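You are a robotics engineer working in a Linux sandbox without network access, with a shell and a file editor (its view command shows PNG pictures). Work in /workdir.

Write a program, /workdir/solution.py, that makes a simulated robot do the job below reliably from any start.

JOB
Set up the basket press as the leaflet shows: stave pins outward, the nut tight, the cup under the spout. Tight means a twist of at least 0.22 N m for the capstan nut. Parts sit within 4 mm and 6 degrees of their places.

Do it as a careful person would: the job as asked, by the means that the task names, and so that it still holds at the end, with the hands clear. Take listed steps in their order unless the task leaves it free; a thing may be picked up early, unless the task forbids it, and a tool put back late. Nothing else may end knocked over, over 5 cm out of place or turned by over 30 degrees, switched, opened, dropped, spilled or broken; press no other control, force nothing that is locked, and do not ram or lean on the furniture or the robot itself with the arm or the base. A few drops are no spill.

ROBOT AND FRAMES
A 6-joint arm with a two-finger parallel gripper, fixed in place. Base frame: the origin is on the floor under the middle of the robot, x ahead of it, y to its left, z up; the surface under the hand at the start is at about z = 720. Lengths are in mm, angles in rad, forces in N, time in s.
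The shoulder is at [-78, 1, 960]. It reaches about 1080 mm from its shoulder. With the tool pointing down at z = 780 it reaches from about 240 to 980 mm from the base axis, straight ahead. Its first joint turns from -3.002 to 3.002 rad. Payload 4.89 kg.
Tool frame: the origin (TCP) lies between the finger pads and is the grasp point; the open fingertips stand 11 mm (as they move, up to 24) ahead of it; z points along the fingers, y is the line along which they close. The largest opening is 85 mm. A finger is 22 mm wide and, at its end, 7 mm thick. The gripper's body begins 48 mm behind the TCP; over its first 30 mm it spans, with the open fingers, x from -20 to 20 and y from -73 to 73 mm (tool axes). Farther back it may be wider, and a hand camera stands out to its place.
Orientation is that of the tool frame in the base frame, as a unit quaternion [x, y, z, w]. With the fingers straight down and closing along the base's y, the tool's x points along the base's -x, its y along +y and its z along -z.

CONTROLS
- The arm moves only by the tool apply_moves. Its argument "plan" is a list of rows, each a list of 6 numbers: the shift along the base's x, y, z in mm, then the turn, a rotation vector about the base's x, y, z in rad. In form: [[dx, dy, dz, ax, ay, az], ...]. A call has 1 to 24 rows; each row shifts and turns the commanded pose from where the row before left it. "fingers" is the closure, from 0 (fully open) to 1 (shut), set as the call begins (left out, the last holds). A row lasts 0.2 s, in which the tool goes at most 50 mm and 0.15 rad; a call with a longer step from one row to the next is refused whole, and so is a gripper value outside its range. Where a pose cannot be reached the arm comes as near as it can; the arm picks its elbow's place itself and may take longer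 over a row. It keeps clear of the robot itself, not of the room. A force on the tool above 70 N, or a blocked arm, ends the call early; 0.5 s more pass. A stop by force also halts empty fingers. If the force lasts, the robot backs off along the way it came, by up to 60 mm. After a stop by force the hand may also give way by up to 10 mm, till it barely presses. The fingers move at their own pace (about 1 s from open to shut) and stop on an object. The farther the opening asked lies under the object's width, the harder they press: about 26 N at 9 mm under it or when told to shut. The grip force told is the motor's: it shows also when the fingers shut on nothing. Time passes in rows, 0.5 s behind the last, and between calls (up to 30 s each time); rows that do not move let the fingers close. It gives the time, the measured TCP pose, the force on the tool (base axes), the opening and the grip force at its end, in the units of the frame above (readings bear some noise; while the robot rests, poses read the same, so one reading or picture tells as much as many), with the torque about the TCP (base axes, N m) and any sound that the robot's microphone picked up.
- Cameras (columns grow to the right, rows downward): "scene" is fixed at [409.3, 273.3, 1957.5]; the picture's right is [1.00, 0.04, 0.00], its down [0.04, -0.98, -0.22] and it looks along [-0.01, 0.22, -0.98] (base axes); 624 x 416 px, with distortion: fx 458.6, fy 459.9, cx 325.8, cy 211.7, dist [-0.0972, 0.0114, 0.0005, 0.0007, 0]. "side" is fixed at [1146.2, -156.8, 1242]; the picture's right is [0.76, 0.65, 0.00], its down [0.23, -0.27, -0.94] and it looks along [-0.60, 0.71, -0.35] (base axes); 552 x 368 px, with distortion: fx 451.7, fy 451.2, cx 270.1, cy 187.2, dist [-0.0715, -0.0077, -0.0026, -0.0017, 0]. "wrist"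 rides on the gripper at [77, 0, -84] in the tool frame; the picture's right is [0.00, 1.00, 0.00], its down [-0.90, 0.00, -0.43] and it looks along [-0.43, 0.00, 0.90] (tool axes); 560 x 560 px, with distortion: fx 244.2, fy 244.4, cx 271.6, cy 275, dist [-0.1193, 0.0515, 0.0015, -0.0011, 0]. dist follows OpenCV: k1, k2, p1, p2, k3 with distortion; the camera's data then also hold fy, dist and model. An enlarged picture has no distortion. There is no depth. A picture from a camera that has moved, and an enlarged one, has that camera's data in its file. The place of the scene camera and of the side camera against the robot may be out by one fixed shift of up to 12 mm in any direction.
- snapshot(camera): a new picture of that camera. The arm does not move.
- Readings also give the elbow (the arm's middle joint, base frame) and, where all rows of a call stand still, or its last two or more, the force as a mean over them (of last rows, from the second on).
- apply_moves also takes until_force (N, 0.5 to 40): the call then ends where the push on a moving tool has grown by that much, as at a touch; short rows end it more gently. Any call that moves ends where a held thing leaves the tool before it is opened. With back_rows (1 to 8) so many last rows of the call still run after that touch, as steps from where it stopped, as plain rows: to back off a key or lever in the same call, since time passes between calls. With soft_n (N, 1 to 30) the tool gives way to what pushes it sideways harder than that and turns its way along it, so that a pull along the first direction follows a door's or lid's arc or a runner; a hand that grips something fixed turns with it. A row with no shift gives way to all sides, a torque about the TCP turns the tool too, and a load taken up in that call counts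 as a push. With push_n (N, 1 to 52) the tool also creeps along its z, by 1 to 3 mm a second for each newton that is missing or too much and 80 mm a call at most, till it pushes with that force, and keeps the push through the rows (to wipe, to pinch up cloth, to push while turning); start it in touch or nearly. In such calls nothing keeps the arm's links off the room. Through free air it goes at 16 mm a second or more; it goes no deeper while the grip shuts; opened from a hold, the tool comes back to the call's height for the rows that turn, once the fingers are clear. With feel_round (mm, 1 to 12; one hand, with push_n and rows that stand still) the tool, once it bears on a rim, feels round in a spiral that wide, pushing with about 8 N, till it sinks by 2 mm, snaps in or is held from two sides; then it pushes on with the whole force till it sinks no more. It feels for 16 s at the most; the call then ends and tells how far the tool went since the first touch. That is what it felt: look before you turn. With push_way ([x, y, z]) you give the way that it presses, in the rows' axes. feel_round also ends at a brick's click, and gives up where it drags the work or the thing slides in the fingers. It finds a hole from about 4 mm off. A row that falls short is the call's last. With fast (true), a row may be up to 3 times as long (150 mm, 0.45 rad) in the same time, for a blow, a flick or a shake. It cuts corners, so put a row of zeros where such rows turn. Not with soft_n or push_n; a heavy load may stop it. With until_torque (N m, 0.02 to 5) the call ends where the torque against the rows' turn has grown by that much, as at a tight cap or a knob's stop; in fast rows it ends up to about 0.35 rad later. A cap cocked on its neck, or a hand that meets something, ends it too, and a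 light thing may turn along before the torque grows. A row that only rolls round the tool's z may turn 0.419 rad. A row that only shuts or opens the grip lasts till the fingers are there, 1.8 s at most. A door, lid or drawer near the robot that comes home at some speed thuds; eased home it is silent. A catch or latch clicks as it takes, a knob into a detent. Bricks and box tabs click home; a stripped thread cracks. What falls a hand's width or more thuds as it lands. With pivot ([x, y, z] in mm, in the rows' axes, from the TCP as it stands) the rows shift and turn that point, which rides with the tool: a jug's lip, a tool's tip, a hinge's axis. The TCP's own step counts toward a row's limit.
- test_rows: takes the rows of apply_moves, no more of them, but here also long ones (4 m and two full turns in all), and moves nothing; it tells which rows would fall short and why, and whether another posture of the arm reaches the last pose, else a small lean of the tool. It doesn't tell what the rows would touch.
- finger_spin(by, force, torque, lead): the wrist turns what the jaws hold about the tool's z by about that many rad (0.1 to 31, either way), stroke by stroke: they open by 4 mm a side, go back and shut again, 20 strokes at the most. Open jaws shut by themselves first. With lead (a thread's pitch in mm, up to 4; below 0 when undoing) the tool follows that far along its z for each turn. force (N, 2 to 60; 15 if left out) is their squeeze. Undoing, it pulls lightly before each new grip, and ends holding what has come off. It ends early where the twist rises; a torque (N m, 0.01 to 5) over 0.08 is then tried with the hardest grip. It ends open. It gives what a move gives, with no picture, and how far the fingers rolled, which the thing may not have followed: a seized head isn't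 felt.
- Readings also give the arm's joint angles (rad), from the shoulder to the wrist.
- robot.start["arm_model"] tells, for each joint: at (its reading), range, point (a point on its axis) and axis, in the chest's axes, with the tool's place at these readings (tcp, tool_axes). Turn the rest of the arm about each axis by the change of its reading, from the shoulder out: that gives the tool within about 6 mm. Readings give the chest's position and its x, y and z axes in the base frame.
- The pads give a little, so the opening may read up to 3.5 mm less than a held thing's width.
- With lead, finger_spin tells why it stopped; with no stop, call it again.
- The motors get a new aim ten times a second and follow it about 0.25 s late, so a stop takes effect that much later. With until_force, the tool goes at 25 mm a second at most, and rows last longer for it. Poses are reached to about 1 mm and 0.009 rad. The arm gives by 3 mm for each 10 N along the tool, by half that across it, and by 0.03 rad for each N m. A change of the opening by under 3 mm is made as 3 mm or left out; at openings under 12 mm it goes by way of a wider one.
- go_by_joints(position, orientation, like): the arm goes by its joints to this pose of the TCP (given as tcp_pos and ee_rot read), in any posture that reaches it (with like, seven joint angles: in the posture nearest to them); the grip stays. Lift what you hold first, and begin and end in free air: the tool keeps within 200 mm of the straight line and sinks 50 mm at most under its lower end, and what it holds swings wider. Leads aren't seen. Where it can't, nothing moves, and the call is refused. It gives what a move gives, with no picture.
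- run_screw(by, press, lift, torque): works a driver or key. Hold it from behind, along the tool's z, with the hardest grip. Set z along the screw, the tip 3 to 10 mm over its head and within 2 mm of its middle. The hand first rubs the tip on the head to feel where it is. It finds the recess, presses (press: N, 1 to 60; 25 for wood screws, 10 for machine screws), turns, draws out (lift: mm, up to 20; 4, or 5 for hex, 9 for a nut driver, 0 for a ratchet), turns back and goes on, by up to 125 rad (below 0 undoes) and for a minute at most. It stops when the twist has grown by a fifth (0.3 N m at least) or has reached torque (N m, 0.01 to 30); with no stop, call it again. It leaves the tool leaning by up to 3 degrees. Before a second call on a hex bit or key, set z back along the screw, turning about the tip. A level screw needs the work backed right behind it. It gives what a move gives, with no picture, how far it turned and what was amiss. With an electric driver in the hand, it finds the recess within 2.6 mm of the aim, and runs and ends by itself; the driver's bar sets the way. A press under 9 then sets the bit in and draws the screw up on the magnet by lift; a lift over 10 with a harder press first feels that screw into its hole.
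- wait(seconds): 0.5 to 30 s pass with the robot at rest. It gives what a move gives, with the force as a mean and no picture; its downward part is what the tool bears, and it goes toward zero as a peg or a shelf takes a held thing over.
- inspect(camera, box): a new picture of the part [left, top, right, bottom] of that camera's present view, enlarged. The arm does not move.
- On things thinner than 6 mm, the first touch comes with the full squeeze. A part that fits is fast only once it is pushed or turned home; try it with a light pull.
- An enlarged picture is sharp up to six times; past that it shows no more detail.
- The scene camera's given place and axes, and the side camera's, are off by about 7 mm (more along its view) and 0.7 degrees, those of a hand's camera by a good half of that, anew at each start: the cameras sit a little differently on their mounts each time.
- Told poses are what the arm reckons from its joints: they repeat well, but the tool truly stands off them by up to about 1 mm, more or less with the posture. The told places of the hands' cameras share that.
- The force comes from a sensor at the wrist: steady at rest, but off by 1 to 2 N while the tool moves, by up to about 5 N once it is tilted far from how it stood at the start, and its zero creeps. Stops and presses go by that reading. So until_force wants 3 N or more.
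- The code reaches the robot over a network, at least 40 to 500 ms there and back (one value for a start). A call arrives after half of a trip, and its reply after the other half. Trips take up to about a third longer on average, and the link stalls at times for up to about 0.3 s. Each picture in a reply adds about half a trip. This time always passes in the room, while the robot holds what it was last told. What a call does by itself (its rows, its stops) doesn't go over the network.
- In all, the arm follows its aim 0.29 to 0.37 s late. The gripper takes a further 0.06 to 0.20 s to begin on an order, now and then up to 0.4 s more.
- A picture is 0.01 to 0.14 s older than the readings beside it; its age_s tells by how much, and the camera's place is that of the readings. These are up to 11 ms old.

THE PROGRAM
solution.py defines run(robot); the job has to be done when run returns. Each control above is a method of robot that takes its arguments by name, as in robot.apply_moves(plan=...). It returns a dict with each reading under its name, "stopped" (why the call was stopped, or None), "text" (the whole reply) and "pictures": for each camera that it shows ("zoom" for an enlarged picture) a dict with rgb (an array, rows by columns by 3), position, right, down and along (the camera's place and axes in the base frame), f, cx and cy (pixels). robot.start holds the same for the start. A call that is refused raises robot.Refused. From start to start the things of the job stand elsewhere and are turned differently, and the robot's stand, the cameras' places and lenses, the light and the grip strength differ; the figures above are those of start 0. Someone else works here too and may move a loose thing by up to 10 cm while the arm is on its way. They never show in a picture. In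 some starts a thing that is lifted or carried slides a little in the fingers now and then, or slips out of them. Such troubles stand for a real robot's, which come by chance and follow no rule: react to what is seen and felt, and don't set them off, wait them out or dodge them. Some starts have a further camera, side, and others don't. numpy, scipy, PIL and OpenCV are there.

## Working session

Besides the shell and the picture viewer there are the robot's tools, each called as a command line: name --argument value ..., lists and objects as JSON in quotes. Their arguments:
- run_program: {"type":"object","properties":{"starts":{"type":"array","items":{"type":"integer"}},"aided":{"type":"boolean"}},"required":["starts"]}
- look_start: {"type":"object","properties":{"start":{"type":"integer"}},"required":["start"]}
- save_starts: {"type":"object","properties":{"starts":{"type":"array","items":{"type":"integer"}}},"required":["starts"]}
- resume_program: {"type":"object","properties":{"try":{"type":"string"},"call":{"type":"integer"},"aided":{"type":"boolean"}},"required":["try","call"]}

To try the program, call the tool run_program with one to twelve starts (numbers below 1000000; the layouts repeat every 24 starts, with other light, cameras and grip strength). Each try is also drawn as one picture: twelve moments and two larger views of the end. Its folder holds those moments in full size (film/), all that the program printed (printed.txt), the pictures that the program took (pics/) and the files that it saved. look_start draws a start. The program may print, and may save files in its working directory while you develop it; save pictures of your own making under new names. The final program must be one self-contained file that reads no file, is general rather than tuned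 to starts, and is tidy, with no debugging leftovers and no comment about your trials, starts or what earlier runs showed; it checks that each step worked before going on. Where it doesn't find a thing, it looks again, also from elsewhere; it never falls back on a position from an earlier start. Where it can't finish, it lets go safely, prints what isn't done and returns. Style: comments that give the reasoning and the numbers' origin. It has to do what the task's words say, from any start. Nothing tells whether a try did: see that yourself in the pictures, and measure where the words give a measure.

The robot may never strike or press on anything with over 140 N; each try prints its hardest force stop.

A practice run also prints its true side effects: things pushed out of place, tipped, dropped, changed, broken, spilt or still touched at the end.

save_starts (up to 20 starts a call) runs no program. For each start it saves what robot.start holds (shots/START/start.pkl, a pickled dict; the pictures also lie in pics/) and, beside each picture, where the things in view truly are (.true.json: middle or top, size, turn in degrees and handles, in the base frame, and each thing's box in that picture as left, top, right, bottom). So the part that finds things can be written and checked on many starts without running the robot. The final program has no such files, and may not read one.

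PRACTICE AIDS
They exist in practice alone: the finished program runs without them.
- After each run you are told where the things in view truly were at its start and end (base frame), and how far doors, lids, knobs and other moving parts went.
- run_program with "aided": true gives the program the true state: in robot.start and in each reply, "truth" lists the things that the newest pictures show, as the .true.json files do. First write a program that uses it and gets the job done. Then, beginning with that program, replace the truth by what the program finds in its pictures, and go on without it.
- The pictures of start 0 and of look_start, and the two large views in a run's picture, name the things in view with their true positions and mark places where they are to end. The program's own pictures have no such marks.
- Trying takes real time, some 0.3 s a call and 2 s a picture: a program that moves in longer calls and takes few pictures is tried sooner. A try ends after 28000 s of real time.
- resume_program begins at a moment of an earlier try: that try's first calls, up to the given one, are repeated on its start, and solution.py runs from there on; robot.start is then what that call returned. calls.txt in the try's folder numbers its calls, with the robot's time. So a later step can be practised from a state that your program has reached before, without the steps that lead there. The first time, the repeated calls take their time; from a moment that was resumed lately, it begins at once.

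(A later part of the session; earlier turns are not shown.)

```bash
cd /workdir/dev/src; cat 50_plan.py
```

```text
# ---------------------------------------------------------------------------------- planning

class Thing:
    def __init__(self, kind, frame):
        self.kind, self.shape, self.frame = kind, SHAPES[kind], frame
        self.slot = None  # its place in the press, once it is there

    @property
    def middle(self):
        return carry(self.frame, self.shape.middle)

    @property
    def standing(self):
        """Whether it stands on the table the right way up."""
        return tilt_of(self.frame) < 3 * DEG and abs(self.frame[2, 3] - TABLE) < 2


class Bench:
    """What is known of the press and of the things round it."""

    def __init__(self, press):
        self.press, self.things = press, []

    def solids(self, *left_out):
        return [(PRESS, self.press)] + [(t.shape, t.frame) for t in self.things if t not in left_out]

    def loose(self, kind=None):
        return [t for t in self.things if t.slot is None and t.kind in ([kind] if kind else ORDER)]

    def missing(self, kind):
        return COUNTS[kind] - sum(t.kind == kind for t in self.things)

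    def vacant(self, point):
        return all(length(point - t.middle) > 20 for t in self.things)

    def room(self, tcp, gap, solids):
        """Clearance of hand and arm from the table, the walls and the solids; 12 mm counts as plenty."""
        hand, arm = hand_at(round(gap)), links(tcp)
        x, y, z = carry(inverse(self.press) @ tcp, hand.corners).T
        jug = np.max([JUG_CORNER[0] - x, JUG_CORNER[1] - y, z - JUG_CORNER[2]], 0).min()
        # The table's height is sure, so the hand needs less there; the walls and the links are not.
        reach = LINK_RADIUS + 10
        least = min(12.0, 3 * z.min(), x.min() - BENCH[0] - 20, BENCH[3] - y.max() - 20, jug, arm[:, 2].min() - TABLE - reach)
        to_tool, near = inverse(tcp), [np.zeros((0, 3))]
        for shape, frame in solids:
            middle = carry(frame, shape.middle)
            if length(arm - middle).min() < shape.radius + reach + 12:
                least = min(least, length(carry(frame, shape.cloud[::7]) - arm[:, None]).min() - reach)
            if length(carry(to_tool, middle) - (0, 0, -60)) < shape.radius + 240:
                points = shape.cloud[shape.cloud @ frame[2, :3] + frame[2, 3] > TABLE + z.min() - 12]
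                points = carry(to_tool @ frame, points)
                near.append(points[((points > hand.corners.min(0) - 12) & (points < hand.corners.max(0) + 12)).all(1)])
        return min(least, hand.distance(np.concatenate(near)))


ORDER = ("bag", "stave", "hoop", "plate", "block", "disc", "nut", "cup")

# Where the pads may meet a part, 10 mm up from their ends: the point between them, the line they
# close along, the width there, a cost, and whether the part can go into the press held so.
HOLDS = {
    "bag": [*[((x, 9.3 + width / 2, 32), Y, width, abs(x) / 10, abs(x) < 25) for x, width in
              ((0, 48), (-16, 48), (16, 48), (-20, 47.6), (20, 47.6), (-30, 45), (30, 45), (-37, 42), (37, 42))],
            ((0, 33, 15), Y, 47.6, 1, False), ((0, 33, 23.4), Z, 46.8, 1, False)],
    "stave": [((0, 0, 85), Y, 10, 0, True), *[((0, 0, z), X, 34, abs(z - 60) / 20, False) for z in (82, 65, 49, 30, 14)],
              *[((0, 0, z), Y, 10, abs(z - 60) / 20, False) for z in (45, 28, 12)]],
    "hoop": [*[((x, 0, 12), Y, 12.4, 0, True) for x in (-91, 91)],
             *[(side * 77 * way + 12 * Z, way, 2.5, 2, False) for way in ROUND[2:-1] for side in (-1, 1)]],
    "plate": [*[((x, 28.15, 24), Y, 15.5, abs(x) / 10, True) for x in (0, -8, 8, -14, 14, -20, 20)],
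              ((0, 33.3, 8), Y, 50, 2, False), *[((x, 28, 14), Z, 28, 2, False) for x in (0, -28, 28)]],
    "block": [*[((x, 0, 18), Y, 25.8, abs(x) / 10, True) for x in (0, -10, 10, -16, 16, -22, 22, -28, 28)],
              *[((x, 0, 15), Z, 30.2, 1 + abs(x) / 20, False) for x in (0, -25, 25)]],
    "disc": [*[((0, 0, 20), way, 31, 0, True) for way in ROUND], *[((0, 0, 3.5), way, 60, 1, False) for way in ROUND]],
    "nut": [((0, 0, 21), Y, 32, 0, True), ((0, 0, 10), Y, 32, 1, False), ((0, 0, 13.5), Z, 27, 1, False)],
    "cup": [((0, 0, 30), way, 54.5, 0, True) for way in ROUND],
}


class Grip:
    """One way to hold a part: the TCP in the part's frame, with the pads closed on it."""

    def __init__(self, shape, local, width, cost, fits, margin):
        self.shape, self.local, self.width, self.cost, self.fits = shape, local, width, cost, fits
        self.wide = width + 2 * margin  # opening on the way to the part
        self.slack = width + 5  # opening that lets it go

    def sound(self):
        """Whether each pad has 50 square mm of the part before it, and nothing else of the hand meets it."""
        to_tool = inverse(self.local)
        (x, y, z), facing = carry(to_tool, self.shape.face).T, self.shape.normal @ to_tool[1, :3]
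        padded = (np.abs(x) < 11) & (np.abs(z + 19 - tip_reach(self.width)) < 19) & (np.abs(np.abs(y) - self.width / 2) < 3)
        return (min((padded & (side * facing > 0.8)).sum() for side in (-1, 1)) >= 3
                and hand_at(round(self.slack)).distance(carry(to_tool, self.shape.cloud)) > 0.9)


@functools.lru_cache(maxsize=None)
def grips(kind):
    found = []
    for point, closing, width, cost, fits in HOLDS[kind]:
        start = -Z if abs(closing[2]) < 0.5 else X
        for side, angle, shallow in itertools.product((-1, 1), np.arange(-180, 180, 7.5) * DEG, range(0, 7 if fits else 14, 3)):
            along = turn(closing * angle) @ start
            axes = np.c_[np.cross(side * closing, along), side * closing, along]
            local = pose(point - along * (tip_reach(width) - 10 + shallow), axes)
            found += [Grip(SHAPES[kind], local, width, cost + shallow / 3 + more, fits, margin) for margin, more in ((8, 0), (4, 1.5))]
    return found


def slots(kind):
    """The places of a kind in the press frame, as the leaflet shows them. Each is a list of the
    poses that look the same."""
    halves, any_way = (0, np.pi), np.arange(0, 360, 15) * DEG
    return {
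        "bag": [[level(0, 0, STEEL_FLOOR, a)] for a in halves],
        "stave": [[level(yaw=a - np.pi / 2) @ level(0, POCKET_RADIUS, TRAY_FLOOR)] for a in POCKETS],
        "hoop": [[level(0, 0, 144.2, a) for a in halves]],  # on the pins
        "plate": [[level(0, 0, 140, a)] for a in halves],
        "block": [[level(x, 0, 168, a + np.pi / 2) for a in halves] for x in (-22, 22)],
        "disc": [[level(0, 0, 198, a) for a in any_way]],
        "nut": [[level(0, 0, 218, a) for a in any_way]],
        "cup": [[level(RING_X, 0, BOARD_TOP, a) for a in any_way]],
    }[kind]


LIFT = 110.0  # the hand looks at a part from this far over its grip, which clears the standing staves


def strain(tcp):
    """How awkward a grip pose is for the arm and the camera; infinite if it is out of reach."""
    cost = (lean_of(tcp) / (25 * DEG)) ** 2 + 3 * np.maximum(0, tcp[..., 2, 0])  # from below, the camera sees little
    sound = (lean_of(tcp) < 68 * DEG) & (np.abs(tcp[..., 2, 1]) < 0.75)
    for rise in (0, LIFT):
        _, bend, roll = joints(shifted(tcp, rise * UP))
        sound &= (bend > 0) & (np.abs(roll) < ROLL_LIMIT - 0.12)
        cost += 5 * np.maximum(0, 0.5 - bend) + 5 * np.maximum(0, bend - 2.6)
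    return np.where(sound, cost, np.inf)


def way_in(tcp):
    """The steepest way to a grip pose on which the open pads pass either side of the part."""
    return unit(UP - tcp[2, 1] * tcp[:3, 1])


def crowding(bench, tcp, gap, solids):
    """A cost for the want of room at a grip pose and on the way to it."""
    room = 12.0
    for back in (0, 20, 50):
        room = min(room, bench.room(shifted(tcp, back * way_in(tcp)), gap, solids))
        if room < 1.5:
            return np.inf
    return (12 / room - 1) * 0.8


def cheapest(costs, extra, patience=200):
    """The index with the least costs[index] + extra(*index), or None. extra is slow and never below 0,
    so the search ends when so many further tries have brought nothing better."""
    best, least, left = None, np.inf, 25 * patience
    for flat in np.argsort(costs, axis=None):
        if costs.flat[flat] >= least or not left:
            break
        index, left = np.unravel_index(flat, costs.shape), left - 1
        cost = costs[index] + extra(*index)
        if cost < least:
            best, least, left = index, cost, patience
    return best


def grip_costs(frames, options):
    """For each pose of a part and each grip: the cost, infinite beyond reach or where the hand meets the table."""
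    tcps = np.asarray(frames)[:, None] @ np.array([grip.local for grip in options])
    widths, lowest = np.array([round(grip.width) for grip in options]), np.zeros(tcps.shape[:2])
    for width in set(widths):
        lowest[:, widths == width] = (tcps[:, widths == width, 2, :3] @ hand_at(width).hull.T).min(-1)
    clear = lowest + tcps[..., 2, 3] > TABLE + 0.9
    costs = np.full(clear.shape, np.inf)
    costs[clear] = strain(tcps[clear])
    return costs + [grip.cost for grip in options]


def taking(bench, things, options):
    """A function that tells the crowding where things[i] is taken by options[j]."""
    @functools.lru_cache(maxsize=None)
    def at_pick(i, j):
        thing, grip = things[i], options[j]
        return crowding(bench, thing.frame @ grip.local, grip.wide, bench.solids(thing)) if grip.sound else np.inf
    return at_pick


def plan_transfer(bench, things, goals):
    """The best (thing, grip, goal) that takes one of the things to one of the goals, or None."""
    options = [grip for grip in grips(things[0].kind) if grip.fits]
    picks, places = grip_costs([t.frame for t in things], options), grip_costs(goals, options)
    at_pick, known = taking(bench, things, options), {}

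    def at_place(k, j):
        tcp = goals[k] @ options[j].local
        key = np.int32(np.round(tcp * 100)).tobytes()  # a round part gives the same pose in many ways
        if key not in known:
            known[key] = crowding(bench, tcp, options[j].slack, bench.solids(*things))
        return known[key]

    @functools.lru_cache(maxsize=None)
    def best_goal(j):
        best = cheapest(places[:, j], lambda k: at_place(k, j), 3)
        return (best[0], places[best[0], j] - places[:, j].min() + at_place(best[0], j)) if best else (None, np.inf)

    best = cheapest(picks + places.min(0), lambda i, j: at_pick(i, j) + (at_pick(i, j) < np.inf and best_goal(j)[1]))
    return best and (things[best[0]], options[best[1]], goals[best_goal(best[1])[0]])


def free_spots(bench, thing, count=8):
    """Places on the table, in easy reach and near the thing, that lie well away from everything else."""
    grid = np.array([(x, y, 0) for x in np.arange(BENCH[0] + 150, BENCH[1] - 200, 15.0)
                     for y in np.arange(BENCH[2] + 30, BENCH[3] - 150, 15.0)])
    free = grid[:, 1] - BENCH[2]
    points = carry(bench.press, grid)
    for shape, frame in bench.solids(thing):
        free = np.minimum(free, KDTree(carry(frame, shape.cloud[::3])[:, :2]).query(points[:, :2])[0])
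    free -= length((thing.shape.hull - thing.shape.middle)[:, :2]).max()
    distance = length(points[:, :2] - SHOULDER[:2])
    merit = np.minimum(free, 90) - 0.5 * np.maximum(np.abs(distance - 620) - 120, 0) - 0.1 * length(points - thing.middle)
    merit[free < 12] = -np.inf
    spots = []
    while len(spots) < count and merit.max() > -np.inf:
        spots.append(points[merit.argmax()])
        merit[length(points - spots[-1]) < 60] = -np.inf
    return spots


# How far from upright a part may be let go and still fall on its underside: the angle at which its
# middle of weight passes over its edge, less 10 degrees.
RIGHTING = {"bag": 30 * DEG, "stave": 0, "hoop": 70 * DEG, "plate": 54 * DEG, "block": 30 * DEG,
            "disc": 66 * DEG, "nut": 36 * DEG, "cup": 44 * DEG}


def on_spots(shape, axes, spots):
    """Poses of a shape that is turned so, then in any way about the vertical, and touches the table on a spot."""
    axes = turn(np.outer(np.arange(0, 360, 20) * DEG, UP)) @ axes
    under = (axes @ shape.middle) * (1, 1, 0) + np.outer((shape.hull @ axes[:, 2].T).min(0), UP)
    return pose(np.array(spots)[:, None] - under, axes).reshape(-1, 4, 4)


def best_grips(bench, thing, options, costs, count):
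    """Up to a count of (cost, grip) among the cheapest that have room round the thing."""
    at_pick = taking(bench, [thing], options)
    roomy = ((costs[j] + at_pick(0, j), options[j]) for j in np.argsort(costs)[:min(1500, np.isfinite(costs).sum())])
    return list(itertools.islice((entry for entry in roomy if entry[0] < np.inf), count))


def tilts_left(leans):
    """For grips at these leans from a part's axis: its tilt when the hand leans as far as it can
    (for four such limits), and the cost of letting it go so."""
    tilts = np.maximum(0, np.subtract.outer(leans, np.array([40, 50, 58, 65]) * DEG))
    return tilts, 6 * tilts + 4 * (tilts > 0)


def righting_grips(bench, thing, count):
    """The best grips from which a thing can be stood up."""
    leans = lean_of(np.array([grip.local for grip in grips(thing.kind)]))
    tilts, costs = tilts_left(leans)
    later = np.where(tilts > RIGHTING[thing.kind], np.inf, costs + ((leans[:, None] - tilts) / (25 * DEG)) ** 2).min(1)
    options = list(itertools.compress(grips(thing.kind), later < np.inf))
    return best_grips(bench, thing, options, grip_costs([thing.frame], options)[0] + later[later < np.inf], count)


def plan_aside(bench, thing, goals=None, held=None):
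    """A (grip, pose) that stands a thing on a free spot, if it can be so that it can go on to one of
    the goals. Failing that, one that lays it where it can be stood up by a second grip.
    held is the grip by which it is in the hand already."""
    kind, shape, start = thing.kind, thing.shape, thing.frame
    spots, others, known = free_spots(bench, thing), bench.solids(thing), {}

    def choose(usable, attitudes, onward):
        choices = [(grip, frames, cost + more + grip_costs(frames, [grip])[:, 0] + np.arange(len(frames)) / 40)
                   for cost, grip in usable for axes, more in attitudes(grip) for frames in [on_spots(shape, axes, spots)]]

        def extra(i, k):
            grip, frame = choices[i][0], choices[i][1][k]
            cost = crowding(bench, frame @ grip.local, grip.slack, others)
            key = np.int32(np.round(frame * 20)).tobytes()
            if cost < np.inf and key not in known:
                thing.frame = frame
                known[key] = onward() if len(known) < 25 else 30
                thing.frame = start
            return cost + known.get(key, 0)

        best = choices and cheapest(np.array([choice[2] for choice in choices]), extra)
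        return best and (choices[best[0]][0], choices[best[0]][1][best[1]])

    def upright(grip):
        """Where the hand can't lean far enough to stand the thing up, it is set on its edge."""
        axis = unit(np.cross(grip.local[:3, 2], -UP))
        return [(turn(axis * tilt), cost) for tilt, cost in {(0, 0), *zip(*tilts_left(lean_of(grip.local)))} if tilt <= RIGHTING[kind]]

    def lying(grip):
        return [(facing_down(way), 0) for way in RESTS[kind] if grip.local[:3, 2] @ way > 0.4]

    if not spots:
        return None
    plan = choose([(0, held)] if held else righting_grips(bench, thing, 30), upright,
                  lambda: 0 if goals is None or not thing.standing or plan_transfer(bench, [thing], goals) else 15)
    if plan or thing.standing:
        return plan
    known.clear()
    options = grips(kind)
    return choose([(0, held)] if held else best_grips(bench, thing, options, grip_costs([start], options)[0], 30), lying,
                  lambda: min([cost for cost, _ in righting_grips(bench, thing, 3)] + [30]))


class Terrain:
    """The height of the bench and of what is on it, widened by margins, for planning how a part
    is carried. A part is carried low, over bare table where it can be, so that a fall does no harm."""

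    CELL = 2.5
    CORNER = np.array([BENCH[0] - 50, BENCH[2] - 600])
    HEADROOM = 20.0  # twice the farthest that a part slides in the fingers

    def __init__(self, bench, load):
        self.press = bench.press
        x, y = np.meshgrid(np.arange(self.CORNER[0], BENCH[1] + 100, self.CELL),
                           np.arange(self.CORNER[1], BENCH[3] + 50, self.CELL), indexing="ij")
        room = np.float32(np.where((x < BENCH[0] + 20) | (y > BENCH[3] - 20), 999, 0))
        room[(x > JUG_CORNER[0]) & (y > JUG_CORNER[1])] = JUG_CORNER[2]
        sure = self._heights(room, bench.solids(load, *bench.loose(), *[t for t in bench.things if t.kind not in ORDER]))
        loose = self._heights(room, [(t.shape, t.frame) for t in bench.things if t is not load and t.slot is None])
        self.near = np.maximum(self._widened(sure, 7), self._widened(loose, 16))
        self.far = self._widened(self.near, LINK_RADIUS)

    def _cells(self, points):
        cells = np.int32((carry(inverse(self.press), points)[..., :2] - self.CORNER) / self.CELL)
        return cells[..., 0], cells[..., 1]

    def _heights(self, room, solids):
        heights = room.copy()
        for shape, frame in solids:
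            points = carry(frame, shape.cloud)
            i, j = self._cells(points)
            np.maximum.at(heights, (i.clip(0, len(room) - 1), j.clip(0, room.shape[1] - 1)), points[:, 2] - TABLE)
        return heights

    def _widened(self, heights, by):
        return cv2.dilate(heights, cv2.getStructuringElement(cv2.MORPH_ELLIPSE, (2 * round(by / self.CELL) + 1,) * 2))

    def _under(self, heights, points):
        i, j = self._cells(points)
        return TABLE + heights[i.clip(0, len(heights) - 1), j.clip(0, heights.shape[1] - 1)]

    def lifted(self, tcps, part, hand):
        """The poses, each as low as the part's points, the hand's and the arm's links can go."""
        rises = []
        for chunk in np.array_split(tcps, len(tcps) // 200 + 1):
            needs = [self._under(heights, points) + margin - points[..., 2] for heights, points, margin in (
                (self.near, carry(chunk, part), self.HEADROOM), (self.near, carry(chunk, hand), 10),
                (self.far, links(chunk), LINK_RADIUS + 10))]
            rises.append(np.concatenate(needs, 1).max(1))
        return shifted(tcps, np.outer(np.concatenate(rises), UP))

    def route(self, start, end, part, hand):
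        """Poses of the tool from over one pose to over another, or None if the arm reaches no way.
        part and hand are points in the tool frame."""
        middle = (part.min(0) + part.max(0)) / 2
        ends = carry(np.array([start, end]), [middle])[:, 0]
        first, last = attitude(start, ends[0]), attitude(end, ends[1])

        def poses_at(places, shares):
            axes = axes_at(places, first + np.outer(shares, last - first))
            return self.lifted(pose(places - axes @ middle, axes), part, hand)

        def share_at(places):
            gone, left = (np.maximum(length((places - e)[:, :2]) - 15, 1e-6) for e in ends)
            return gone / (gone + left)

        step = 15.0
        grid = np.stack(np.meshgrid(np.arange(BENCH[0] + 40, BENCH[1] - 40, step),
                                    np.arange(BENCH[2] + 10, BENCH[3] - 40, step), [0.0], indexing="ij"), -1)[:, :, 0]
        places = carry(self.press, grid.reshape(-1, 3))
        tcps = poses_at(places, share_at(places))
        fall = carry(tcps, part[::8])[..., 2].min(1) - TABLE
        # The harm of a fall grows with its height, and near the table's edge or the press.
        harm = (1 + fall / 40 + 30 * np.maximum(0, 1 - (grid[..., 1].ravel() - BENCH[2]) / (110 + fall))
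                + 2 * (length(grid.reshape(-1, 3)) < 150) + 1e3 * ~reachable(tcps))
        a, b = KDTree(places).query_pairs(2.3 * step, output_type="ndarray").T
        costs = length(np.c_[places[a] - places[b], fall[a] - fall[b]]) * (harm[a] + harm[b])
        source, target = (length((places - e)[:, :2]).argmin() for e in ends)
        before = dijkstra(sparse.csr_matrix((costs, (a, b)), (len(places),) * 2), False, target, True)[1]
        nodes = [source]
        while nodes[-1] != target:
            nodes.append(before[nodes[-1]])
        way = np.r_[ends[:1], places[nodes[1:-1]], ends[1:]]
        along = np.r_[0, np.cumsum(length(np.diff(way[:, :2], axis=0)) + 1e-6)]
        marks = np.linspace(0, 1, int(along[-1] / 3 + length(last - first) / 0.03) + 2)
        way = np.c_[np.interp(marks * along[-1], along, way[:, 0]), np.interp(marks * along[-1], along, way[:, 1]), 0 * marks + TABLE]
        tcps = poses_at(way, share_at(way) if length((ends[1] - ends[0])[:2]) > 60 else marks)
        # Hold each height for 12 mm either way, as the arm cuts corners, and climb no steeper than 2 in 1.
        heights = np.maximum(carry(tcps, [middle])[:, 0, 2], np.where(marks == 0, ends[0, 2], 0) + np.where(marks == 1, ends[1, 2], 0))
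        apart = np.abs(marks - marks[:, None]) * along[-1]
        rises = (heights - 2 * np.maximum(apart - 12, 0)).max(1) - carry(tcps, [middle])[:, 0, 2]
        tcps = shifted(tcps, np.outer(rises, UP))
        return list(tcps) if reachable(tcps).all() else None
```

```bash
cd /workdir/dev/src; cat 60_job.py; cd ..; cat hooks.py e6.py build.py
```

```text
# ----------------------------------------------------------------------------------- the job

SAFE = TABLE + 275  # nothing on the bench is higher: the leaflet's top is at 268, the spindle's at 235
SURE = 0.45  # least likeness of a thing that is taken for found
PITCH = 1.75  # the spindle is an M12
TIGHT = 0.36  # N m: the task's 0.22, with room for the thread's drag and the sensor's drift

# For each kind: the gate by which it enters, as a distance outward from its seat and a height over
# it; the height of the opening that it has to find; the height under which it has found it; and
# the shifts (along its own x and y) that are tried in turn if it lands on the rim.
RING = [(0, 0)] + [(r * np.cos(a), r * np.sin(a)) for r in (1.6, 3.2) for a in np.arange(0, 360, 60) * DEG]
POCKET = [(0, 0), (1.5, 0), (-1.5, 0), (0, 0.9), (0, -0.9), (3, 0), (-3, 0),  # a pocket takes 1.2 and 0.9 mm either way
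          (1.6, 0.9), (-1.6, 0.9), (1.6, -0.9), (-1.6, -0.9), (4.6, 0), (-4.6, 0)]
ENTRIES = {
    "bag": (14, 26, 8, 3.5, [(0, 0), (0, 2)]),
    "stave": (46, 26, 18.5, 10, POCKET),
    "hoop": (0, 50, 26, 3.5, RING),
    "plate": (12, 50, 4, 3.5, RING[:7]),
    "block": (12, 42, 4, 3.5, RING[:1]),
    "disc": (0, 58, 37, 3.5, RING),
    "nut": (0, 38, 17, 12, RING),  # it sinks 8 mm on to the spindle before its thread meets the spindle's
    "cup": (60, 8, 1, 3.5, RING[:1]),
}


def viewpoint(point, distance, heading=0.0):
    """A tool pose whose camera looks at a point about as steeply as the arm's reach allows."""
    for tilt, swing in sorted(itertools.product(range(-15, 46, 5), (0, -45, 45, -90, 90, -135, 135)),
                              key=lambda option: abs(option[0]) + abs(option[1]) / 10):
        axes = tool_axes(wrap(bearing(point) + heading + swing * DEG), tilt * DEG)
        sight = axes @ (-0.1, 0, 0.995)  # the middle of the picture's upper half, which the fingers leave free
        tcp = pose(point - distance * sight - axes @ CAMERA[:3, 3], axes)
        tcp[2, 3] = max(tcp[2, 3], SAFE + 30)
        if reachable(tcp):
            return tcp
    return within_reach(tcp)


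def side_view(point, azimuth, bench):
    """A tool pose whose camera looks at a point from one side, 30 degrees off the vertical if the arm can."""
    for slant, spin in itertools.product(np.array([30, 20, 10, 0]) * DEG, np.array([0, 60, -60, 120, -120]) * DEG):
        yaw = azimuth + np.pi + spin
        eye = point + 330 * (turn(UP * azimuth) @ (np.sin(slant), 0, np.cos(slant)))
        for tilt in np.array([10, 25, 40]) * DEG:
            axes = tool_axes(yaw, tilt)
            tcp = pose(eye - axes @ CAMERA[:3, 3], axes)
            tcp[2, 3] = max(tcp[2, 3], SAFE + 30)
            seen = carry(inverse(tcp @ CAMERA), point)
            if reachable(tcp) and abs(seen[0]) < 0.5 * seen[2] and -0.7 * seen[2] < seen[1] < -0.2 * seen[2] and bench.room(tcp, FULL_GAP, []) > 5:
                return tcp
    return viewpoint(point, 400)


class Job:
    def __init__(self, robot):
        self.robot, self.arm = robot, Arm(robot)
        self.eyes = Eyes(self.arm)
        self.bench = None
        self.load, self.grip = None, None  # the thing in the hand
        self.held, self.seen = None, None  # its pose in the tool frame: as reckoned, and as the camera shows it
        self.doubts = []  # places where things may no longer be as they were seen

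    # ---- moving

    def check(self, stopped):
        """Take in how a move ended."""
        if self.load:
            self.load.frame = self.arm.tcp @ self.held
            if abs(self.arm.gap - self.grip.width) > 4 or "left the tool" in (stopped or ""):
                thing, self.load = self.load, None
                self.forget(thing)
                raise Trouble(f"the {thing.kind} has left the fingers")
        if stopped:
            self.doubts.append(self.arm.tcp[:3, 3])
            raise Trouble("the hand met something on its way")

    def travel(self, goal, gap=None):
        """Up, over everything, and down to a pose."""
        points = hand_at(0).corners
        if self.load:
            points = np.r_[points, carry(self.held, self.load.shape.hull)]
        under = max(-(points @ end[2, :3]).min() for end in (self.arm.tcp, goal))
        self.check(self.arm.follow(arc(self.arm.tcp, goal, SAFE + under), gap))

    def retreat(self):
        """Take the open hand off a part, and up."""
        self.check(self.arm.move(shifted(self.arm.tcp, 30 * way_in(self.arm.tcp)), 6))
        self.check(self.arm.move(within_reach(shifted(self.arm.tcp, 70 * UP)), 30))

    # ---- finding things

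    def find_press(self):
        """Find the press in the scene picture, then calibrate the wrist camera on it from four sides."""
        place, _ = spot_tray(View(self.robot.snapshot(camera="scene")["pictures"]["scene"]))
        heading, views, frames = bearing(place), [], []
        for spin, ahead, side, height in ((2.3, 70, -60, 410), (0.8, 130, 60, 390), (-0.8, 0, -60, 420), (-2.3, 70, 60, 400)):
            axes = tool_axes(heading + spin)
            eye = place + turn(UP * (heading + spin)) @ (-ahead, side, height)
            self.travel(within_reach(pose(eye - axes @ CAMERA[:3, 3], axes)))
            view = self.eyes.look(place + 70 * UP, 165)
            place, _ = spot_tray(view)
            if frames:
                frame = level(*place, yaw_of(frames[-1]))
            else:
                frame = sweep(PRESS, level(*place), [view], 4, 2, np.arange(0, 360, 3) * DEG)
            frame = sweep(PRESS, frame, [view], 6, 1.5, (-0.03, 0, 0.03))
            frames.append(refine(PRESS, frame, [view], spread=(20, 20, 8, 1e-6, 1e-6, 0.1)))
            views.append(view)
        press, self.eyes.mount, _ = calibrate(views, frames)
        self.bench = Bench(press)
        return edge_support(PRESS, press, views)[0]

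    def survey_bench(self):
        press, columns, views = self.bench.press, np.arange(-540, 540, 175), []
        for point in carry(press, [(x, y, 0) for y, way in ((-150, 1), (30, -1), (210, 1)) for x in columns[::way]]):
            self.travel(viewpoint(point, 440))
            views.append(self.eyes.look(point, 250))
        if not any(self.eyes.blue):
            # The table's blue is the bluest half of what the bench shows.
            grid = carry(press, [(x, y, 0) for x in np.arange(*BENCH[:2], 15) for y in np.arange(BENCH[2], 200, 15)])
            hues = np.concatenate([View.read(v.hue, v.project(grid)[v.inside(v.project(grid))]) for v in views])
            self.eyes.blue = np.median(hues[hues[:, 0] < np.percentile(hues[:, 0], 60)], 0)
            views = [v.tinted(self.eyes.blue) for v in views]
        return TopView(views, press, (BENCH[0] + 20, BENCH[1] - 20, BENCH[2] - 10, BENCH[3] - 60))

    def views_round(self, point, reach):
        """Pictures of a place from six sides and from above."""
        views = []
        for azimuth in bearing(point) + np.pi + np.arange(-150, 151, 60) * DEG:
            self.travel(side_view(point, azimuth, self.bench), FULL_GAP)
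            views.append(self.eyes.look(point, reach))
        self.travel(viewpoint(point, 380))
        return views + [self.eyes.look(point, reach)]

    def find_parts(self):
        top = self.survey_bench()
        for kind in COUNTS:
            self.detect(top, kind)

    def detect(self, top, kind):
        """Add the missing things of a kind that the views show standing on the table."""
        shape = SHAPES[kind]
        rest = pose(-shape.middle * (1, 1, 0))
        yaws = {"rack": [0], "leaflet": np.arange(-14, 15), "disc": [0], "cup": [0]}.get(kind)
        step = np.clip(250 / shape.radius, 3, 10)
        yaws = np.arange(0, 360 if kind in ("bag", "plate", "stave") else 180, step) if yaws is None else yaws
        found = []
        for _, frame in top.candidates(kind, rest, np.array(yaws) * DEG, COUNTS[kind] + 3):
            if self.bench.vacant(carry(frame, shape.middle)):
                found.append(fit(kind, frame, top.views, self.bench.solids(), 3.0, np.array([-0.5, 0, 0.5]) * step * DEG))
        for frame, score in sorted(found, key=lambda f: -f[1]):
            thing = Thing(kind, frame)
            if self.bench.missing(kind) and score > (SURE if kind in ORDER else 0.3) and self.bench.vacant(thing.middle):
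                self.bench.things.append(thing)

    def locate(self, thing):
        """Measure a level thing from where the hand is; False if it isn't there."""
        view = self.eyes.look_at(thing.shape, thing.frame, 20)
        frame, score = fit(thing.kind, thing.frame, [view], self.bench.solids(thing), 4.0, np.array([-4, 0, 4]) * DEG)
        if score > SURE:
            thing.frame = frame
        return score > SURE

    def forget(self, thing):
        self.bench.things.remove(thing)
        self.doubts.append(thing.middle)

    def review(self, point):
        point = point * (1, 1, 0) + (TABLE + 30) * UP
        self.take_stock(self.views_round(point, 170), point)

    def take_stock(self, views, point):
        """Check the things round a point against new pictures, then seek there whatever is missing."""
        bench, doubted = self.bench, []
        for thing in bench.things:
            if thing.kind in ORDER and length((thing.middle - point)[:2]) < 210:
                others = bench.solids(thing)
                if edge_support(thing.shape, thing.frame, views, others)[1] > 0.6 * thing.shape.crease.sum():
                    frame = refine(thing.shape, thing.frame, views, others, (2, 2, 0.3, 0.005, 0.005, 0.05))
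                    if likeness(thing.kind, frame, views, others) < (0.4 if thing.slot is None else 0.25):
                        doubted.append(thing)
                    elif thing.slot is None and not thing.standing or length(frame[:3, 3] - thing.frame[:3, 3]) > 1.5:
                        thing.frame = frame
        bench.things = [t for t in bench.things if t not in doubted]
        found = {}
        while True:
            for kind in ORDER:
                if bench.missing(kind) and kind not in found:
                    found[kind] = seek(kind, views, bench.solids(), point, 190, self.arm.reply["t"].__hash__() % 9999)
            kind = max(found, key=lambda k: found[k][1], default=None)
            if kind is None or found[kind][1] < SURE:
                break
            thing = Thing(kind, found.pop(kind)[0])
            bench.things.append(thing)
            # What was found near it, or not at all, may show better now that it is known.
            found = {k: (f, score) for k, (f, score) in found.items() if score > SURE
                     and length(carry(f, SHAPES[k].middle) - thing.middle) > thing.shape.radius + SHAPES[k].radius}
        return doubted, found

    def search(self):
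        raise GiveUp("no search yet")

    # ---- handling

    def pads(self):
        """Frame between the pads, with z along the closing line."""
        return self.arm.tcp @ pose((0, 0, tip_reach(self.arm.gap) - 10), np.c_[Z, X, Y])

    def carry_to(self, frame, step=45.0, **options):
        """Move the held part straight to a pose."""
        self.check(self.arm.move(frame @ inverse(self.held), step, **options))

    def carry_over(self, frame):
        """Carry the held part across the bench, to over a pose."""
        part = carry(self.held, np.r_[self.load.shape.hull, thinned(self.load.shape.cloud, 8.0)])
        goal = frame @ inverse(self.held)
        way = Terrain(self.bench, self.load).route(self.arm.tcp, goal, part, hand_at(round(self.arm.gap)).skin)
        if way is None:
            self.travel(shifted(goal, LIFT * UP))
        else:
            self.check(self.arm.follow(line(self.arm.tcp, way[0], 20) + way[:1] + paced(way, 25)))

    def pick(self, thing, grip):
        goal = thing.frame @ grip.local
        self.travel(shifted(goal, 50 * way_in(goal) + (LIFT - 50) * UP), grip.wide)
        if tilt_of(thing.frame) < 1 * DEG:
            planned = thing.frame
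            if not self.locate(thing):
                self.forget(thing)
                raise Trouble(f"the {thing.kind} isn't where it was")
            goal = thing.frame @ grip.local
            if length(turn_between(planned, thing.frame)) > 0.3 or self.bench.room(goal, grip.wide, self.bench.solids(thing)) < 0.5:
                raise Trouble(f"the {thing.kind} needs another grip")
        self.check(self.arm.move(shifted(goal, 50 * way_in(goal) + (LIFT - 60) * UP)))
        self.check(self.arm.follow(line(self.arm.tcp, shifted(goal, 50 * way_in(goal))) + [shifted(goal, 8 * way_in(goal))], until_force=5))
        self.check(self.arm.move(goal, until_force=5))
        self.arm.grasp(0)
        if abs(self.arm.gap - grip.width) > 3:
            missed = self.arm.gap
            self.arm.grasp(max(grip.wide, missed + 8))
            self.forget(thing)
            self.retreat()
            raise Trouble(f"the fingers closed to {missed} mm on the {thing.kind}")
        # The pads centre the part and square it up; along them it stays where it was seen.
        pads, meant = self.pads(), self.arm.tcp @ inverse(grip.local)
        off = inverse(pads) @ thing.frame @ inverse(meant) @ pads
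        start = pads @ level(*off[:2, 3], 0, yaw_of(off)) @ inverse(pads) @ meant
        view = self.eyes.look_at(thing.shape, start, 20)
        seen = refine(thing.shape.fine, start, [view], self.bench.solids(thing), TAKEN, 1.5, pads)
        self.load, self.grip = thing, grip
        self.held, self.seen = inverse(self.arm.tcp) @ start, inverse(self.arm.tcp) @ seen
        self.carry_to(shifted(start, 8 * UP), 4)

    def check_load(self):
        """See how the part sits in the fingers now. One picture tells a slide far better than a
        pose, so it is held against the one taken as the fingers closed."""
        shape, tcp, pads = self.load.shape.fine, self.arm.tcp, self.pads()
        view, others = self.eyes.look_at(shape, tcp @ self.seen, 20), self.bench.solids(self.load)
        before = refine(shape, tcp @ self.seen, [view], others, SIDEWAYS, 1.5, pads)
        now = slid(shape, before, view, pads, others)
        if now is not None:
            self.held = inverse(tcp) @ now @ inverse(before) @ tcp @ self.held
        now = before if now is None else now
        # Across the pads the picture is the better guide.
        off = inverse(pads) @ tcp @ self.held @ inverse(now) @ pads
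        self.held = inverse(tcp) @ pads @ level(*off[:2, 3], 0, yaw_of(off)) @ inverse(pads) @ now
        self.seen = inverse(tcp) @ now

    def local_press(self):
        """The press as it shows from here, which takes out the arm's error in this posture."""
        press, view = self.bench.press, self.eyes.look(self.bench.press[:3, 3] + 80 * UP, 110)
        others = self.bench.solids(self.load)[1:] + [(self.load.shape, self.arm.tcp @ self.held)]
        seen = refine(PRESS, press, [view], others, (0.7, 0.7, 0.3, 1e-6, 1e-6, 0.001), 1.5)
        return seen if length(seen[:3, 3] - press[:3, 3]) < 1.5 else press
< truncated lines 275-279 >
...inverse(self.held), 2.0, until_force=4)
        self.check(stopped if "left the tool" in (stopped or "") else None)
        return self.load.middle[2] - carry(goal, self.load.shape.middle)[2]

    def let_go(self, gap):
        self.arm.grasp(gap)
        self.load = None
        self.retreat()

    def set_down(self, goal):
        """Set the held part on the table."""
        thing = self.load
        self.carry_over(shifted(goal, 20 * UP))
        self.check_load()
        self.carry_to(shifted(goal, 18 * UP), until_force=4)
        self.lower(goal, 8)
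        upright = tilt_of(goal) < 1 * DEG
        self.let_go(self.grip.slack if upright else self.grip.wide)
        thing.frame = goal if upright else level(*thing.middle[:2], TABLE, yaw_of(goal)) @ pose(-thing.shape.middle * (1, 1, 0))
        if not self.locate(thing):
            self.forget(thing)

    def insert(self, slot):
        """Bring the held part to its place and seat it there."""
        thing, goal = self.load, self.bench.press @ slot
        outward, height, mouth, home, pokes = ENTRIES[thing.kind]
        if length(thing.middle - carry(goal, thing.shape.middle)) > 20:
            away = unit((carry(goal, thing.shape.middle) - self.bench.press[:3, 3]) * (1, 1, 0))
            gate = shifted(goal, outward * away + height * UP)
            self.carry_over(gate)
            self.check_load()
            tcp = goal @ inverse(self.held)
            if strain(tcp) == np.inf or self.bench.room(tcp, self.grip.slack, self.bench.solids(thing)) < 0.5:
                raise Trouble(f"the {thing.kind} has slid too far in the fingers")
            self.carry_to(gate, until_force=4)
            if outward:
                self.carry_to(shifted(goal, height * UP), until_force=4)
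        self.carry_to(shifted(goal, (mouth + 7) * UP), until_force=4)
        self.check_load()
        goal, rim = self.local_press() @ slot, mouth
        for poke in pokes:
            aim = goal @ pose((*poke, 0))
            self.carry_to(shifted(aim, (rim + 5) * UP), until_force=6)
            rest = self.lower(aim, -rim - 2.5)
            rest = self.lower(aim) if rest < rim + 3.5 else rest
            if rest < home:
                return
            rim = max(mouth, rest)
            self.carry_to(shifted(thing.frame, 4 * UP))
        raise Trouble(f"the {thing.kind} doesn't go down into its place")

    def place(self, slot):
        thing = self.load
        self.insert(slot)
        self.let_go(self.grip.slack + (8 if thing.kind == "cup" else 0))  # the cup widens towards its rim
        goal = self.bench.press @ slot
        if thing.kind == "nut":
            self.screw(thing, goal)
        else:
            thing.frame = goal
            if not self.locate(thing):
                self.forget(thing)
                raise Trouble(f"the {thing.kind} isn't seen in its place")
            # The task allows 4 mm and 6 degrees; the rest is left for the error of measuring.
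            if length(thing.middle - carry(goal, thing.shape.middle)) > 2.8 or (
                    thing.kind not in ("disc", "cup") and length(turn_between(goal, thing.frame)) > 4 * DEG):
                raise Trouble(f"the {thing.kind} is off its place")
        thing.slot = slot

    def screw(self, nut, seat):
        """Run the nut down and tighten it. The fingers take its hub between its arms, so each
        new grip begins with a look."""
        arm, width = self.arm, 32
        for _ in range(20):  # 9 mm of thread take 11 strokes of half a turn
            view, others = self.eyes.look_at(nut.shape, nut.frame, 25), self.bench.solids(nut)
            frame = sweep(nut.shape, level(*seat[:2, 3], nut.frame[2, 3]), [view], 0, 1, np.arange(0, 180, 3) * DEG, others)
            nut.frame = refine(nut.shape, frame, [view], others, (0.5, 0.5, 5, 1e-6, 1e-6, 0.3))
            if likeness("nut", nut.frame, [view], others) < 0.3:
                self.forget(nut)
                raise Trouble("the nut isn't seen on the spindle")
            height = nut.frame[2, 3] - seat[2, 3]
            tcps = pose(shifted(seat, (height + 11 + tip_reach(width)) * UP)[:3, 3], tool_axes(yaw_of(nut.frame) + np.array([0, np.pi])))
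            tcp = tcps[np.argmin(np.where(reachable(tcps), joints(tcps)[2], np.inf))]
            self.check(arm.follow(arc(arm.tcp, shifted(tcp, 30 * UP), 0), width + 14))
            self.check(arm.move(shifted(tcp, 5 * UP), until_force=5))
            self.check(arm.move(tcp, until_force=5))
            arm.grasp(0)
            tight = self.stroke(nut, 0.2 if height > 2.5 else 0.06)
            arm.grasp(width + 14)
            self.check(arm.move(shifted(arm.tcp, 40 * UP), 10))
            if tight:
                if nut.frame[2, 3] - seat[2, 3] > 4:
                    raise GiveUp("the nut binds before it reaches the disc")
                return
        raise GiveUp("the nut doesn't get tight")

    def stroke(self, nut, pace):
        """Turn the held nut clockwise as far as the wrist goes, by pace in each row; True once it is tight."""
        arm, zero = self.arm, self.arm.torque[2]
        while ROLL_LIMIT - 0.1 - joints(arm.tcp)[2] > 0.02:
            twist, roll = arm.torque[2] - zero, joints(arm.tcp)[2]
            if twist > TIGHT:
                return True
            # A stop takes effect 0.3 s late, so the last of the twist is added in small steps.
            count, step = (22, pace) if twist < 0.12 else (2, 0.01)
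            step = min(step, (ROLL_LIMIT - 0.1 - roll) / count)
            arm.rows([[0, 0, -PITCH * step / (2 * np.pi), 0, 0, -step]] * count + [STILL] * 2, until_torque=0.12)
            nut.frame = shifted(nut.frame, -PITCH * (joints(arm.tcp)[2] - roll) / (2 * np.pi) * UP)
        return arm.torque[2] - zero > TIGHT

    # ---- the steps

    def open_slots(self, kind):
        taken = [t.slot for t in self.bench.things if t.kind == kind and t.slot is not None]
        return [slot for alike in slots(kind) if not any(np.allclose(a, b) for a in alike for b in taken) for slot in alike]

    def move_aside(self, thing, goals=None):
        plan = plan_aside(self.bench, thing, goals)
        if plan:
            self.pick(thing, plan[0])
            self.set_down(plan[1])
        return bool(plan)

    def advance(self, kind):
        """Put one part of a kind in its place, or make that easier."""
        bench = self.bench
        things, goals = bench.loose(kind), [bench.press @ slot for slot in self.open_slots(kind)]
        if not things:
            return self.search()
        for thing in things:
            if tilt_of(thing.frame) > 25 * DEG and self.move_aside(thing, goals):
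                return
        astray = [t for t in things if not t.standing]
        plan = (astray and plan_transfer(bench, astray, goals)) or plan_transfer(bench, things, goals)
        if plan:
            self.pick(*plan[:2])
            self.place(inverse(bench.press) @ plan[2])
        elif not any(self.move_aside(thing, goals) for thing in things):
            # It can't be taken at all: clear away its nearest neighbour.
            apart = lambda other: min(length(other.middle - thing.middle) for thing in things)
            neighbours = sorted((t for t in bench.loose() if t.kind != kind and apart(t) < 180), key=apart)
            if not any(self.move_aside(other) for other in neighbours):
                raise Trouble(f"no way is found to take the {kind}")

    def recover(self):
        """Get the hand empty and clear, and look at whatever may have been upset."""
        if self.load:
            self.carry_to(shifted(self.load.frame, 6 * UP), 3)
            self.check_load()
            held = Grip(self.load.shape, inverse(self.held), self.grip.width, 0, False, 8)
            plan = plan_aside(self.bench, self.load, held=held)
            if not plan:
                raise GiveUp(f"no place is found to set the {self.load.kind} down")
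            self.set_down(plan[1])
        while self.doubts:
            point = self.doubts.pop()
            self.doubts = [p for p in self.doubts if length((p - point)[:2]) > 80]
            self.review(point)

    def work(self):
        troubles = 0
        while True:
            try:
                self.recover()
                kind = next((kind for kind in ORDER if self.open_slots(kind)), None)
                if kind is None:
                    return
                self.advance(kind)
            except Trouble as trouble:
                print(f"Trying again: {trouble}.")
                troubles += 1
                if troubles > 40:
                    raise GiveUp("too many steps have failed") from trouble
import pickle as _pk, time as _time, builtins as _bi, traceback as _tb
np.set_printoptions(suppress=True,precision=2,linewidth=220)
_LOG=open('log.txt','a');_T0=_time.time();_JOB=[None];_N=[0]
def log(*a): _bi.print('[%4d]'%(_time.time()-_T0),*a,file=_LOG,flush=True)
def _wrap(owner,name,after=None,before=None):
    f=getattr(owner,name) if owner else globals()[name]
    def g(*a,**k):
        s=before(*a,**k) if before else None
        r=f(*a,**k)
        if after: after(r,s,*a,**k)
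        return r
    setattr(owner,name,g) if owner else globals().__setitem__(name,g)
def _d(A,B): return np.r_[(inverse(A)@B)[:3,3],Rotation.from_matrix((inverse(A)@B)[:3,:3]).as_rotvec()/DEG]
def _draw(view,items,tag):
    im=view.raw.copy()
    for shape,frame,col in items:
        o=Outline(view,shape,frame)
        for q in view.project(carry(frame,o.points)): cv2.circle(im,tuple(np.int32(q*16).tolist()),12,col,-1,cv2.LINE_AA,4)
    _N[0]+=1;cv2.imwrite('v%03d_%s.jpg'%(_N[0],tag),im[...,::-1]);return 'v%03d'%_N[0]
_wrap(Job,'__init__',lambda r,s,j,*a:_JOB.__setitem__(0,j))
def _rows(r,s,arm,plan,gap=None,**k):
    r=arm.reply
    extra=[l for l in r['text'].split('\n') if l.split(':')[0] not in('t','tcp_pos','ee_rot','force','mean force','torque','finger_gap','grip_force','joint angles','elbow','chest position','chest axes') and not l.startswith('joints allow') and l.strip()]
    if r['stopped'] or k.get('push_n') or k.get('until_torque') or gap==0 or 'sound' in r['text'] or 'leant' in r['text']:
        log('     rows t=%.0f'%r['t'],len(plan),gap,k,'->',carry(inverse(_JOB[0].bench.press),arm.tcp[:3,3]) if _JOB[0].bench else arm.tcp[:3,3],'F',arm.force,'T',np.round(arm.torque,3).tolist(),'gap',arm.gap,' | '.join(extra).replace('the force on the tool changed by as much as was asked; the commanded pose now lies on the row\'s line, as far along as the tool got','touch')[:260])
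_wrap(Arm,'rows',_rows)
def _P(p): return carry(inverse(_JOB[0].bench.press),p)
def _fit(r,s,kind,frame,views,*a,**k):
    if len(views)==1: log('   fit',kind,'moved',_d(frame,r[0]),'score %.2f'%r[1],_draw(views[0],[(SHAPES[kind],r[0],(0,255,0))],kind))
    elif _DET[0]>1: log('   cand',kind,_P(carry(r[0],SHAPES[kind].middle)),'score %.2f'%r[1])
_wrap(None,'fit',_fit)
_DET=[0];_LAST=[None]
_wrap(Eyes,'look',lambda r,s,*a,**k:_LAST.__setitem__(0,r))
def _cl(r,s,j):
    d=_d(s,j.held);t=j.arm.tcp
    log('   load','SLID' if length(d[:3])>1.2 else 'ok',d,_draw(_LAST[0],[(j.load.shape,t@j.seen,(0,255,0))],'held'))
_wrap(Job,'check_load',_cl,lambda j:j.held)
_wrap(Job,'local_press',lambda r,s,j:log('   press',_d(j.bench.press,r)[:3]))
_wrap(Job,'lower',lambda r,s,j,*a:log('   lower %.1f'%r,'F',j.arm.force))
_wrap(Job,'find_press',lambda r,s,j:log('press',r,j.bench.press[:3,3],yaw_of(j.bench.press)))
def _fp(r,s,j):
    _DET[0]=2;log('found',{k:sum(t.kind==k for t in j.bench.things) for k in COUNTS if j.bench.missing(k)},len(j.bench.things))
_wrap(Job,'find_parts',_fp)
_wrap(Job,'pick',None,lambda j,t,g:log('PICK',t.kind,_P(t.middle),'tilt %.0f lean %.0f'%(tilt_of(t.frame)/DEG,lean_of(t.frame@g.local)/DEG),'pad',carry(g.local,[0,0,tip_reach(g.width)-10]),'w',g.width,g.wide,'call',_CALLS[0]))
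_wrap(Job,'insert',None,lambda j,s:log('  INSERT',s[:3,3],round(yaw_of(s)/DEG),'call',_CALLS[0]))
_wrap(Job,'set_down',None,lambda j,g:log('  SETDOWN',(inverse(j.bench.press)@g)[:3,3],'tilt %.0f'%(tilt_of(g)/DEG),'call',_CALLS[0]))
_wrap(Job,'stroke',lambda r,s,j,nut,pace:log('   stroke',r,_d(j.bench.press,nut.frame)))
_wrap(Terrain,'route',lambda r,s,*a:r is None and log('   NOROUTE'))
def _save(j,name):
    _pk.dump(dict(call=_CALLS[0],press=j.bench.press,mount=j.eyes.mount,blue=j.eyes.blue,doubts=j.doubts,things=[(t.kind,t.frame,t.slot) for t in j.bench.things]),open('state_%s.pkl'%name,'wb'))
def _state(j,kind):
    log('STEP',kind,'call',_CALLS[0],'t',j.arm.reply['t']);_save(j,'%04d_%s'%(_CALLS[0],kind))
_wrap(Job,'advance',None,_state)
def _review(j,point):
    log('REVIEW',_P(point),'call',_CALLS[0]);d=j.doubts;j.doubts=d+[point];_save(j,'%04d_review'%_CALLS[0]);j.doubts=d
_wrap(Job,'review',None,_review)
_wrap(Job,'search',None,lambda j,*a:(log('SEARCH','call',_CALLS[0]),_save(j,'%04d_search'%_CALLS[0])))
def _dump(j,views,name,**more):
    _pk.dump(dict(more,truth=list(_TRUTH),press=j.bench.press,things=[(t.kind,t.frame,t.slot) for t in j.bench.things],views=[{k:x for k,x in v.__dict__.items() if k not in('rgb','hue','grain','hand_triangles')} for v in views]),open(name,'wb'))
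def print(*a): log('PRINT',*a)
_CALLS=[0];_TRUTH=[]
class _Count:
    def __init__(s,r):
        s.r=r;s.start=r.start;s.Refused=r.Refused;s.extra=0
        if 'wrist' not in (r.start.get('pictures') or {}): s.start=dict(r.start,pictures=r.snapshot(camera='wrist')['pictures']);_CALLS[0]+=1
    def __getattr__(s,n):
        f=getattr(s.r,n)
        def g(**k):
            _CALLS[0]+=1;r=f(**k)
            for t in r.get('truth') or []: _TRUTH.append(t)
            return r
        return g
def _restore(j,st):
    j.bench=Bench(np.array(st['press']));j.eyes.mount=np.array(st['mount']);j.eyes.blue=np.array(st['blue']);_CALLS[0]+=st['call'];_DET[0]=2
    j.doubts=[np.array(p) for p in st.get('doubts',[])]
    for k,f,sl in st['things']:
        t=Thing(k,np.array(f));t.slot=None if sl is None else np.array(sl);j.bench.things.append(t)
def run(robot):
    j=Job(_Count(robot))
    try:
        if '_STATE' in globals(): _restore(j,_STATE)
        else: j.find_press();j.find_parts()
        j.work();log('DONE')
    except GiveUp as e: log('GAVE UP',e)
    except Exception: log(_tb.format_exc())
import sys,glob,pickle
import numpy as np
src=''.join(open(f).read() for f in sorted(glob.glob('/workdir/dev/src/*.py')))
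open('/workdir/dev/core.py','w').write(src)
def plain(v):
    if isinstance(v,np.ndarray): return v.tolist()
    if isinstance(v,dict): return {k:plain(x) for k,x in v.items()}
    if isinstance(v,(list,tuple)): return [plain(x) for x in v]
    if isinstance(v,np.generic): return v.item()
    return v
for f in sys.argv[1:]:
    if f.endswith('.pkl'):
        st=plain(pickle.load(open(f,'rb')));print('call',st['call']);src+='\n\n_STATE=%r\n'%st
    elif '=' in f: src+='\n'+f+'\n'
    else: src+='\n\n'+open('/workdir/dev/'+f).read()
open('/workdir/solution.py','w').write(src.rstrip('\n')+'\n')
```

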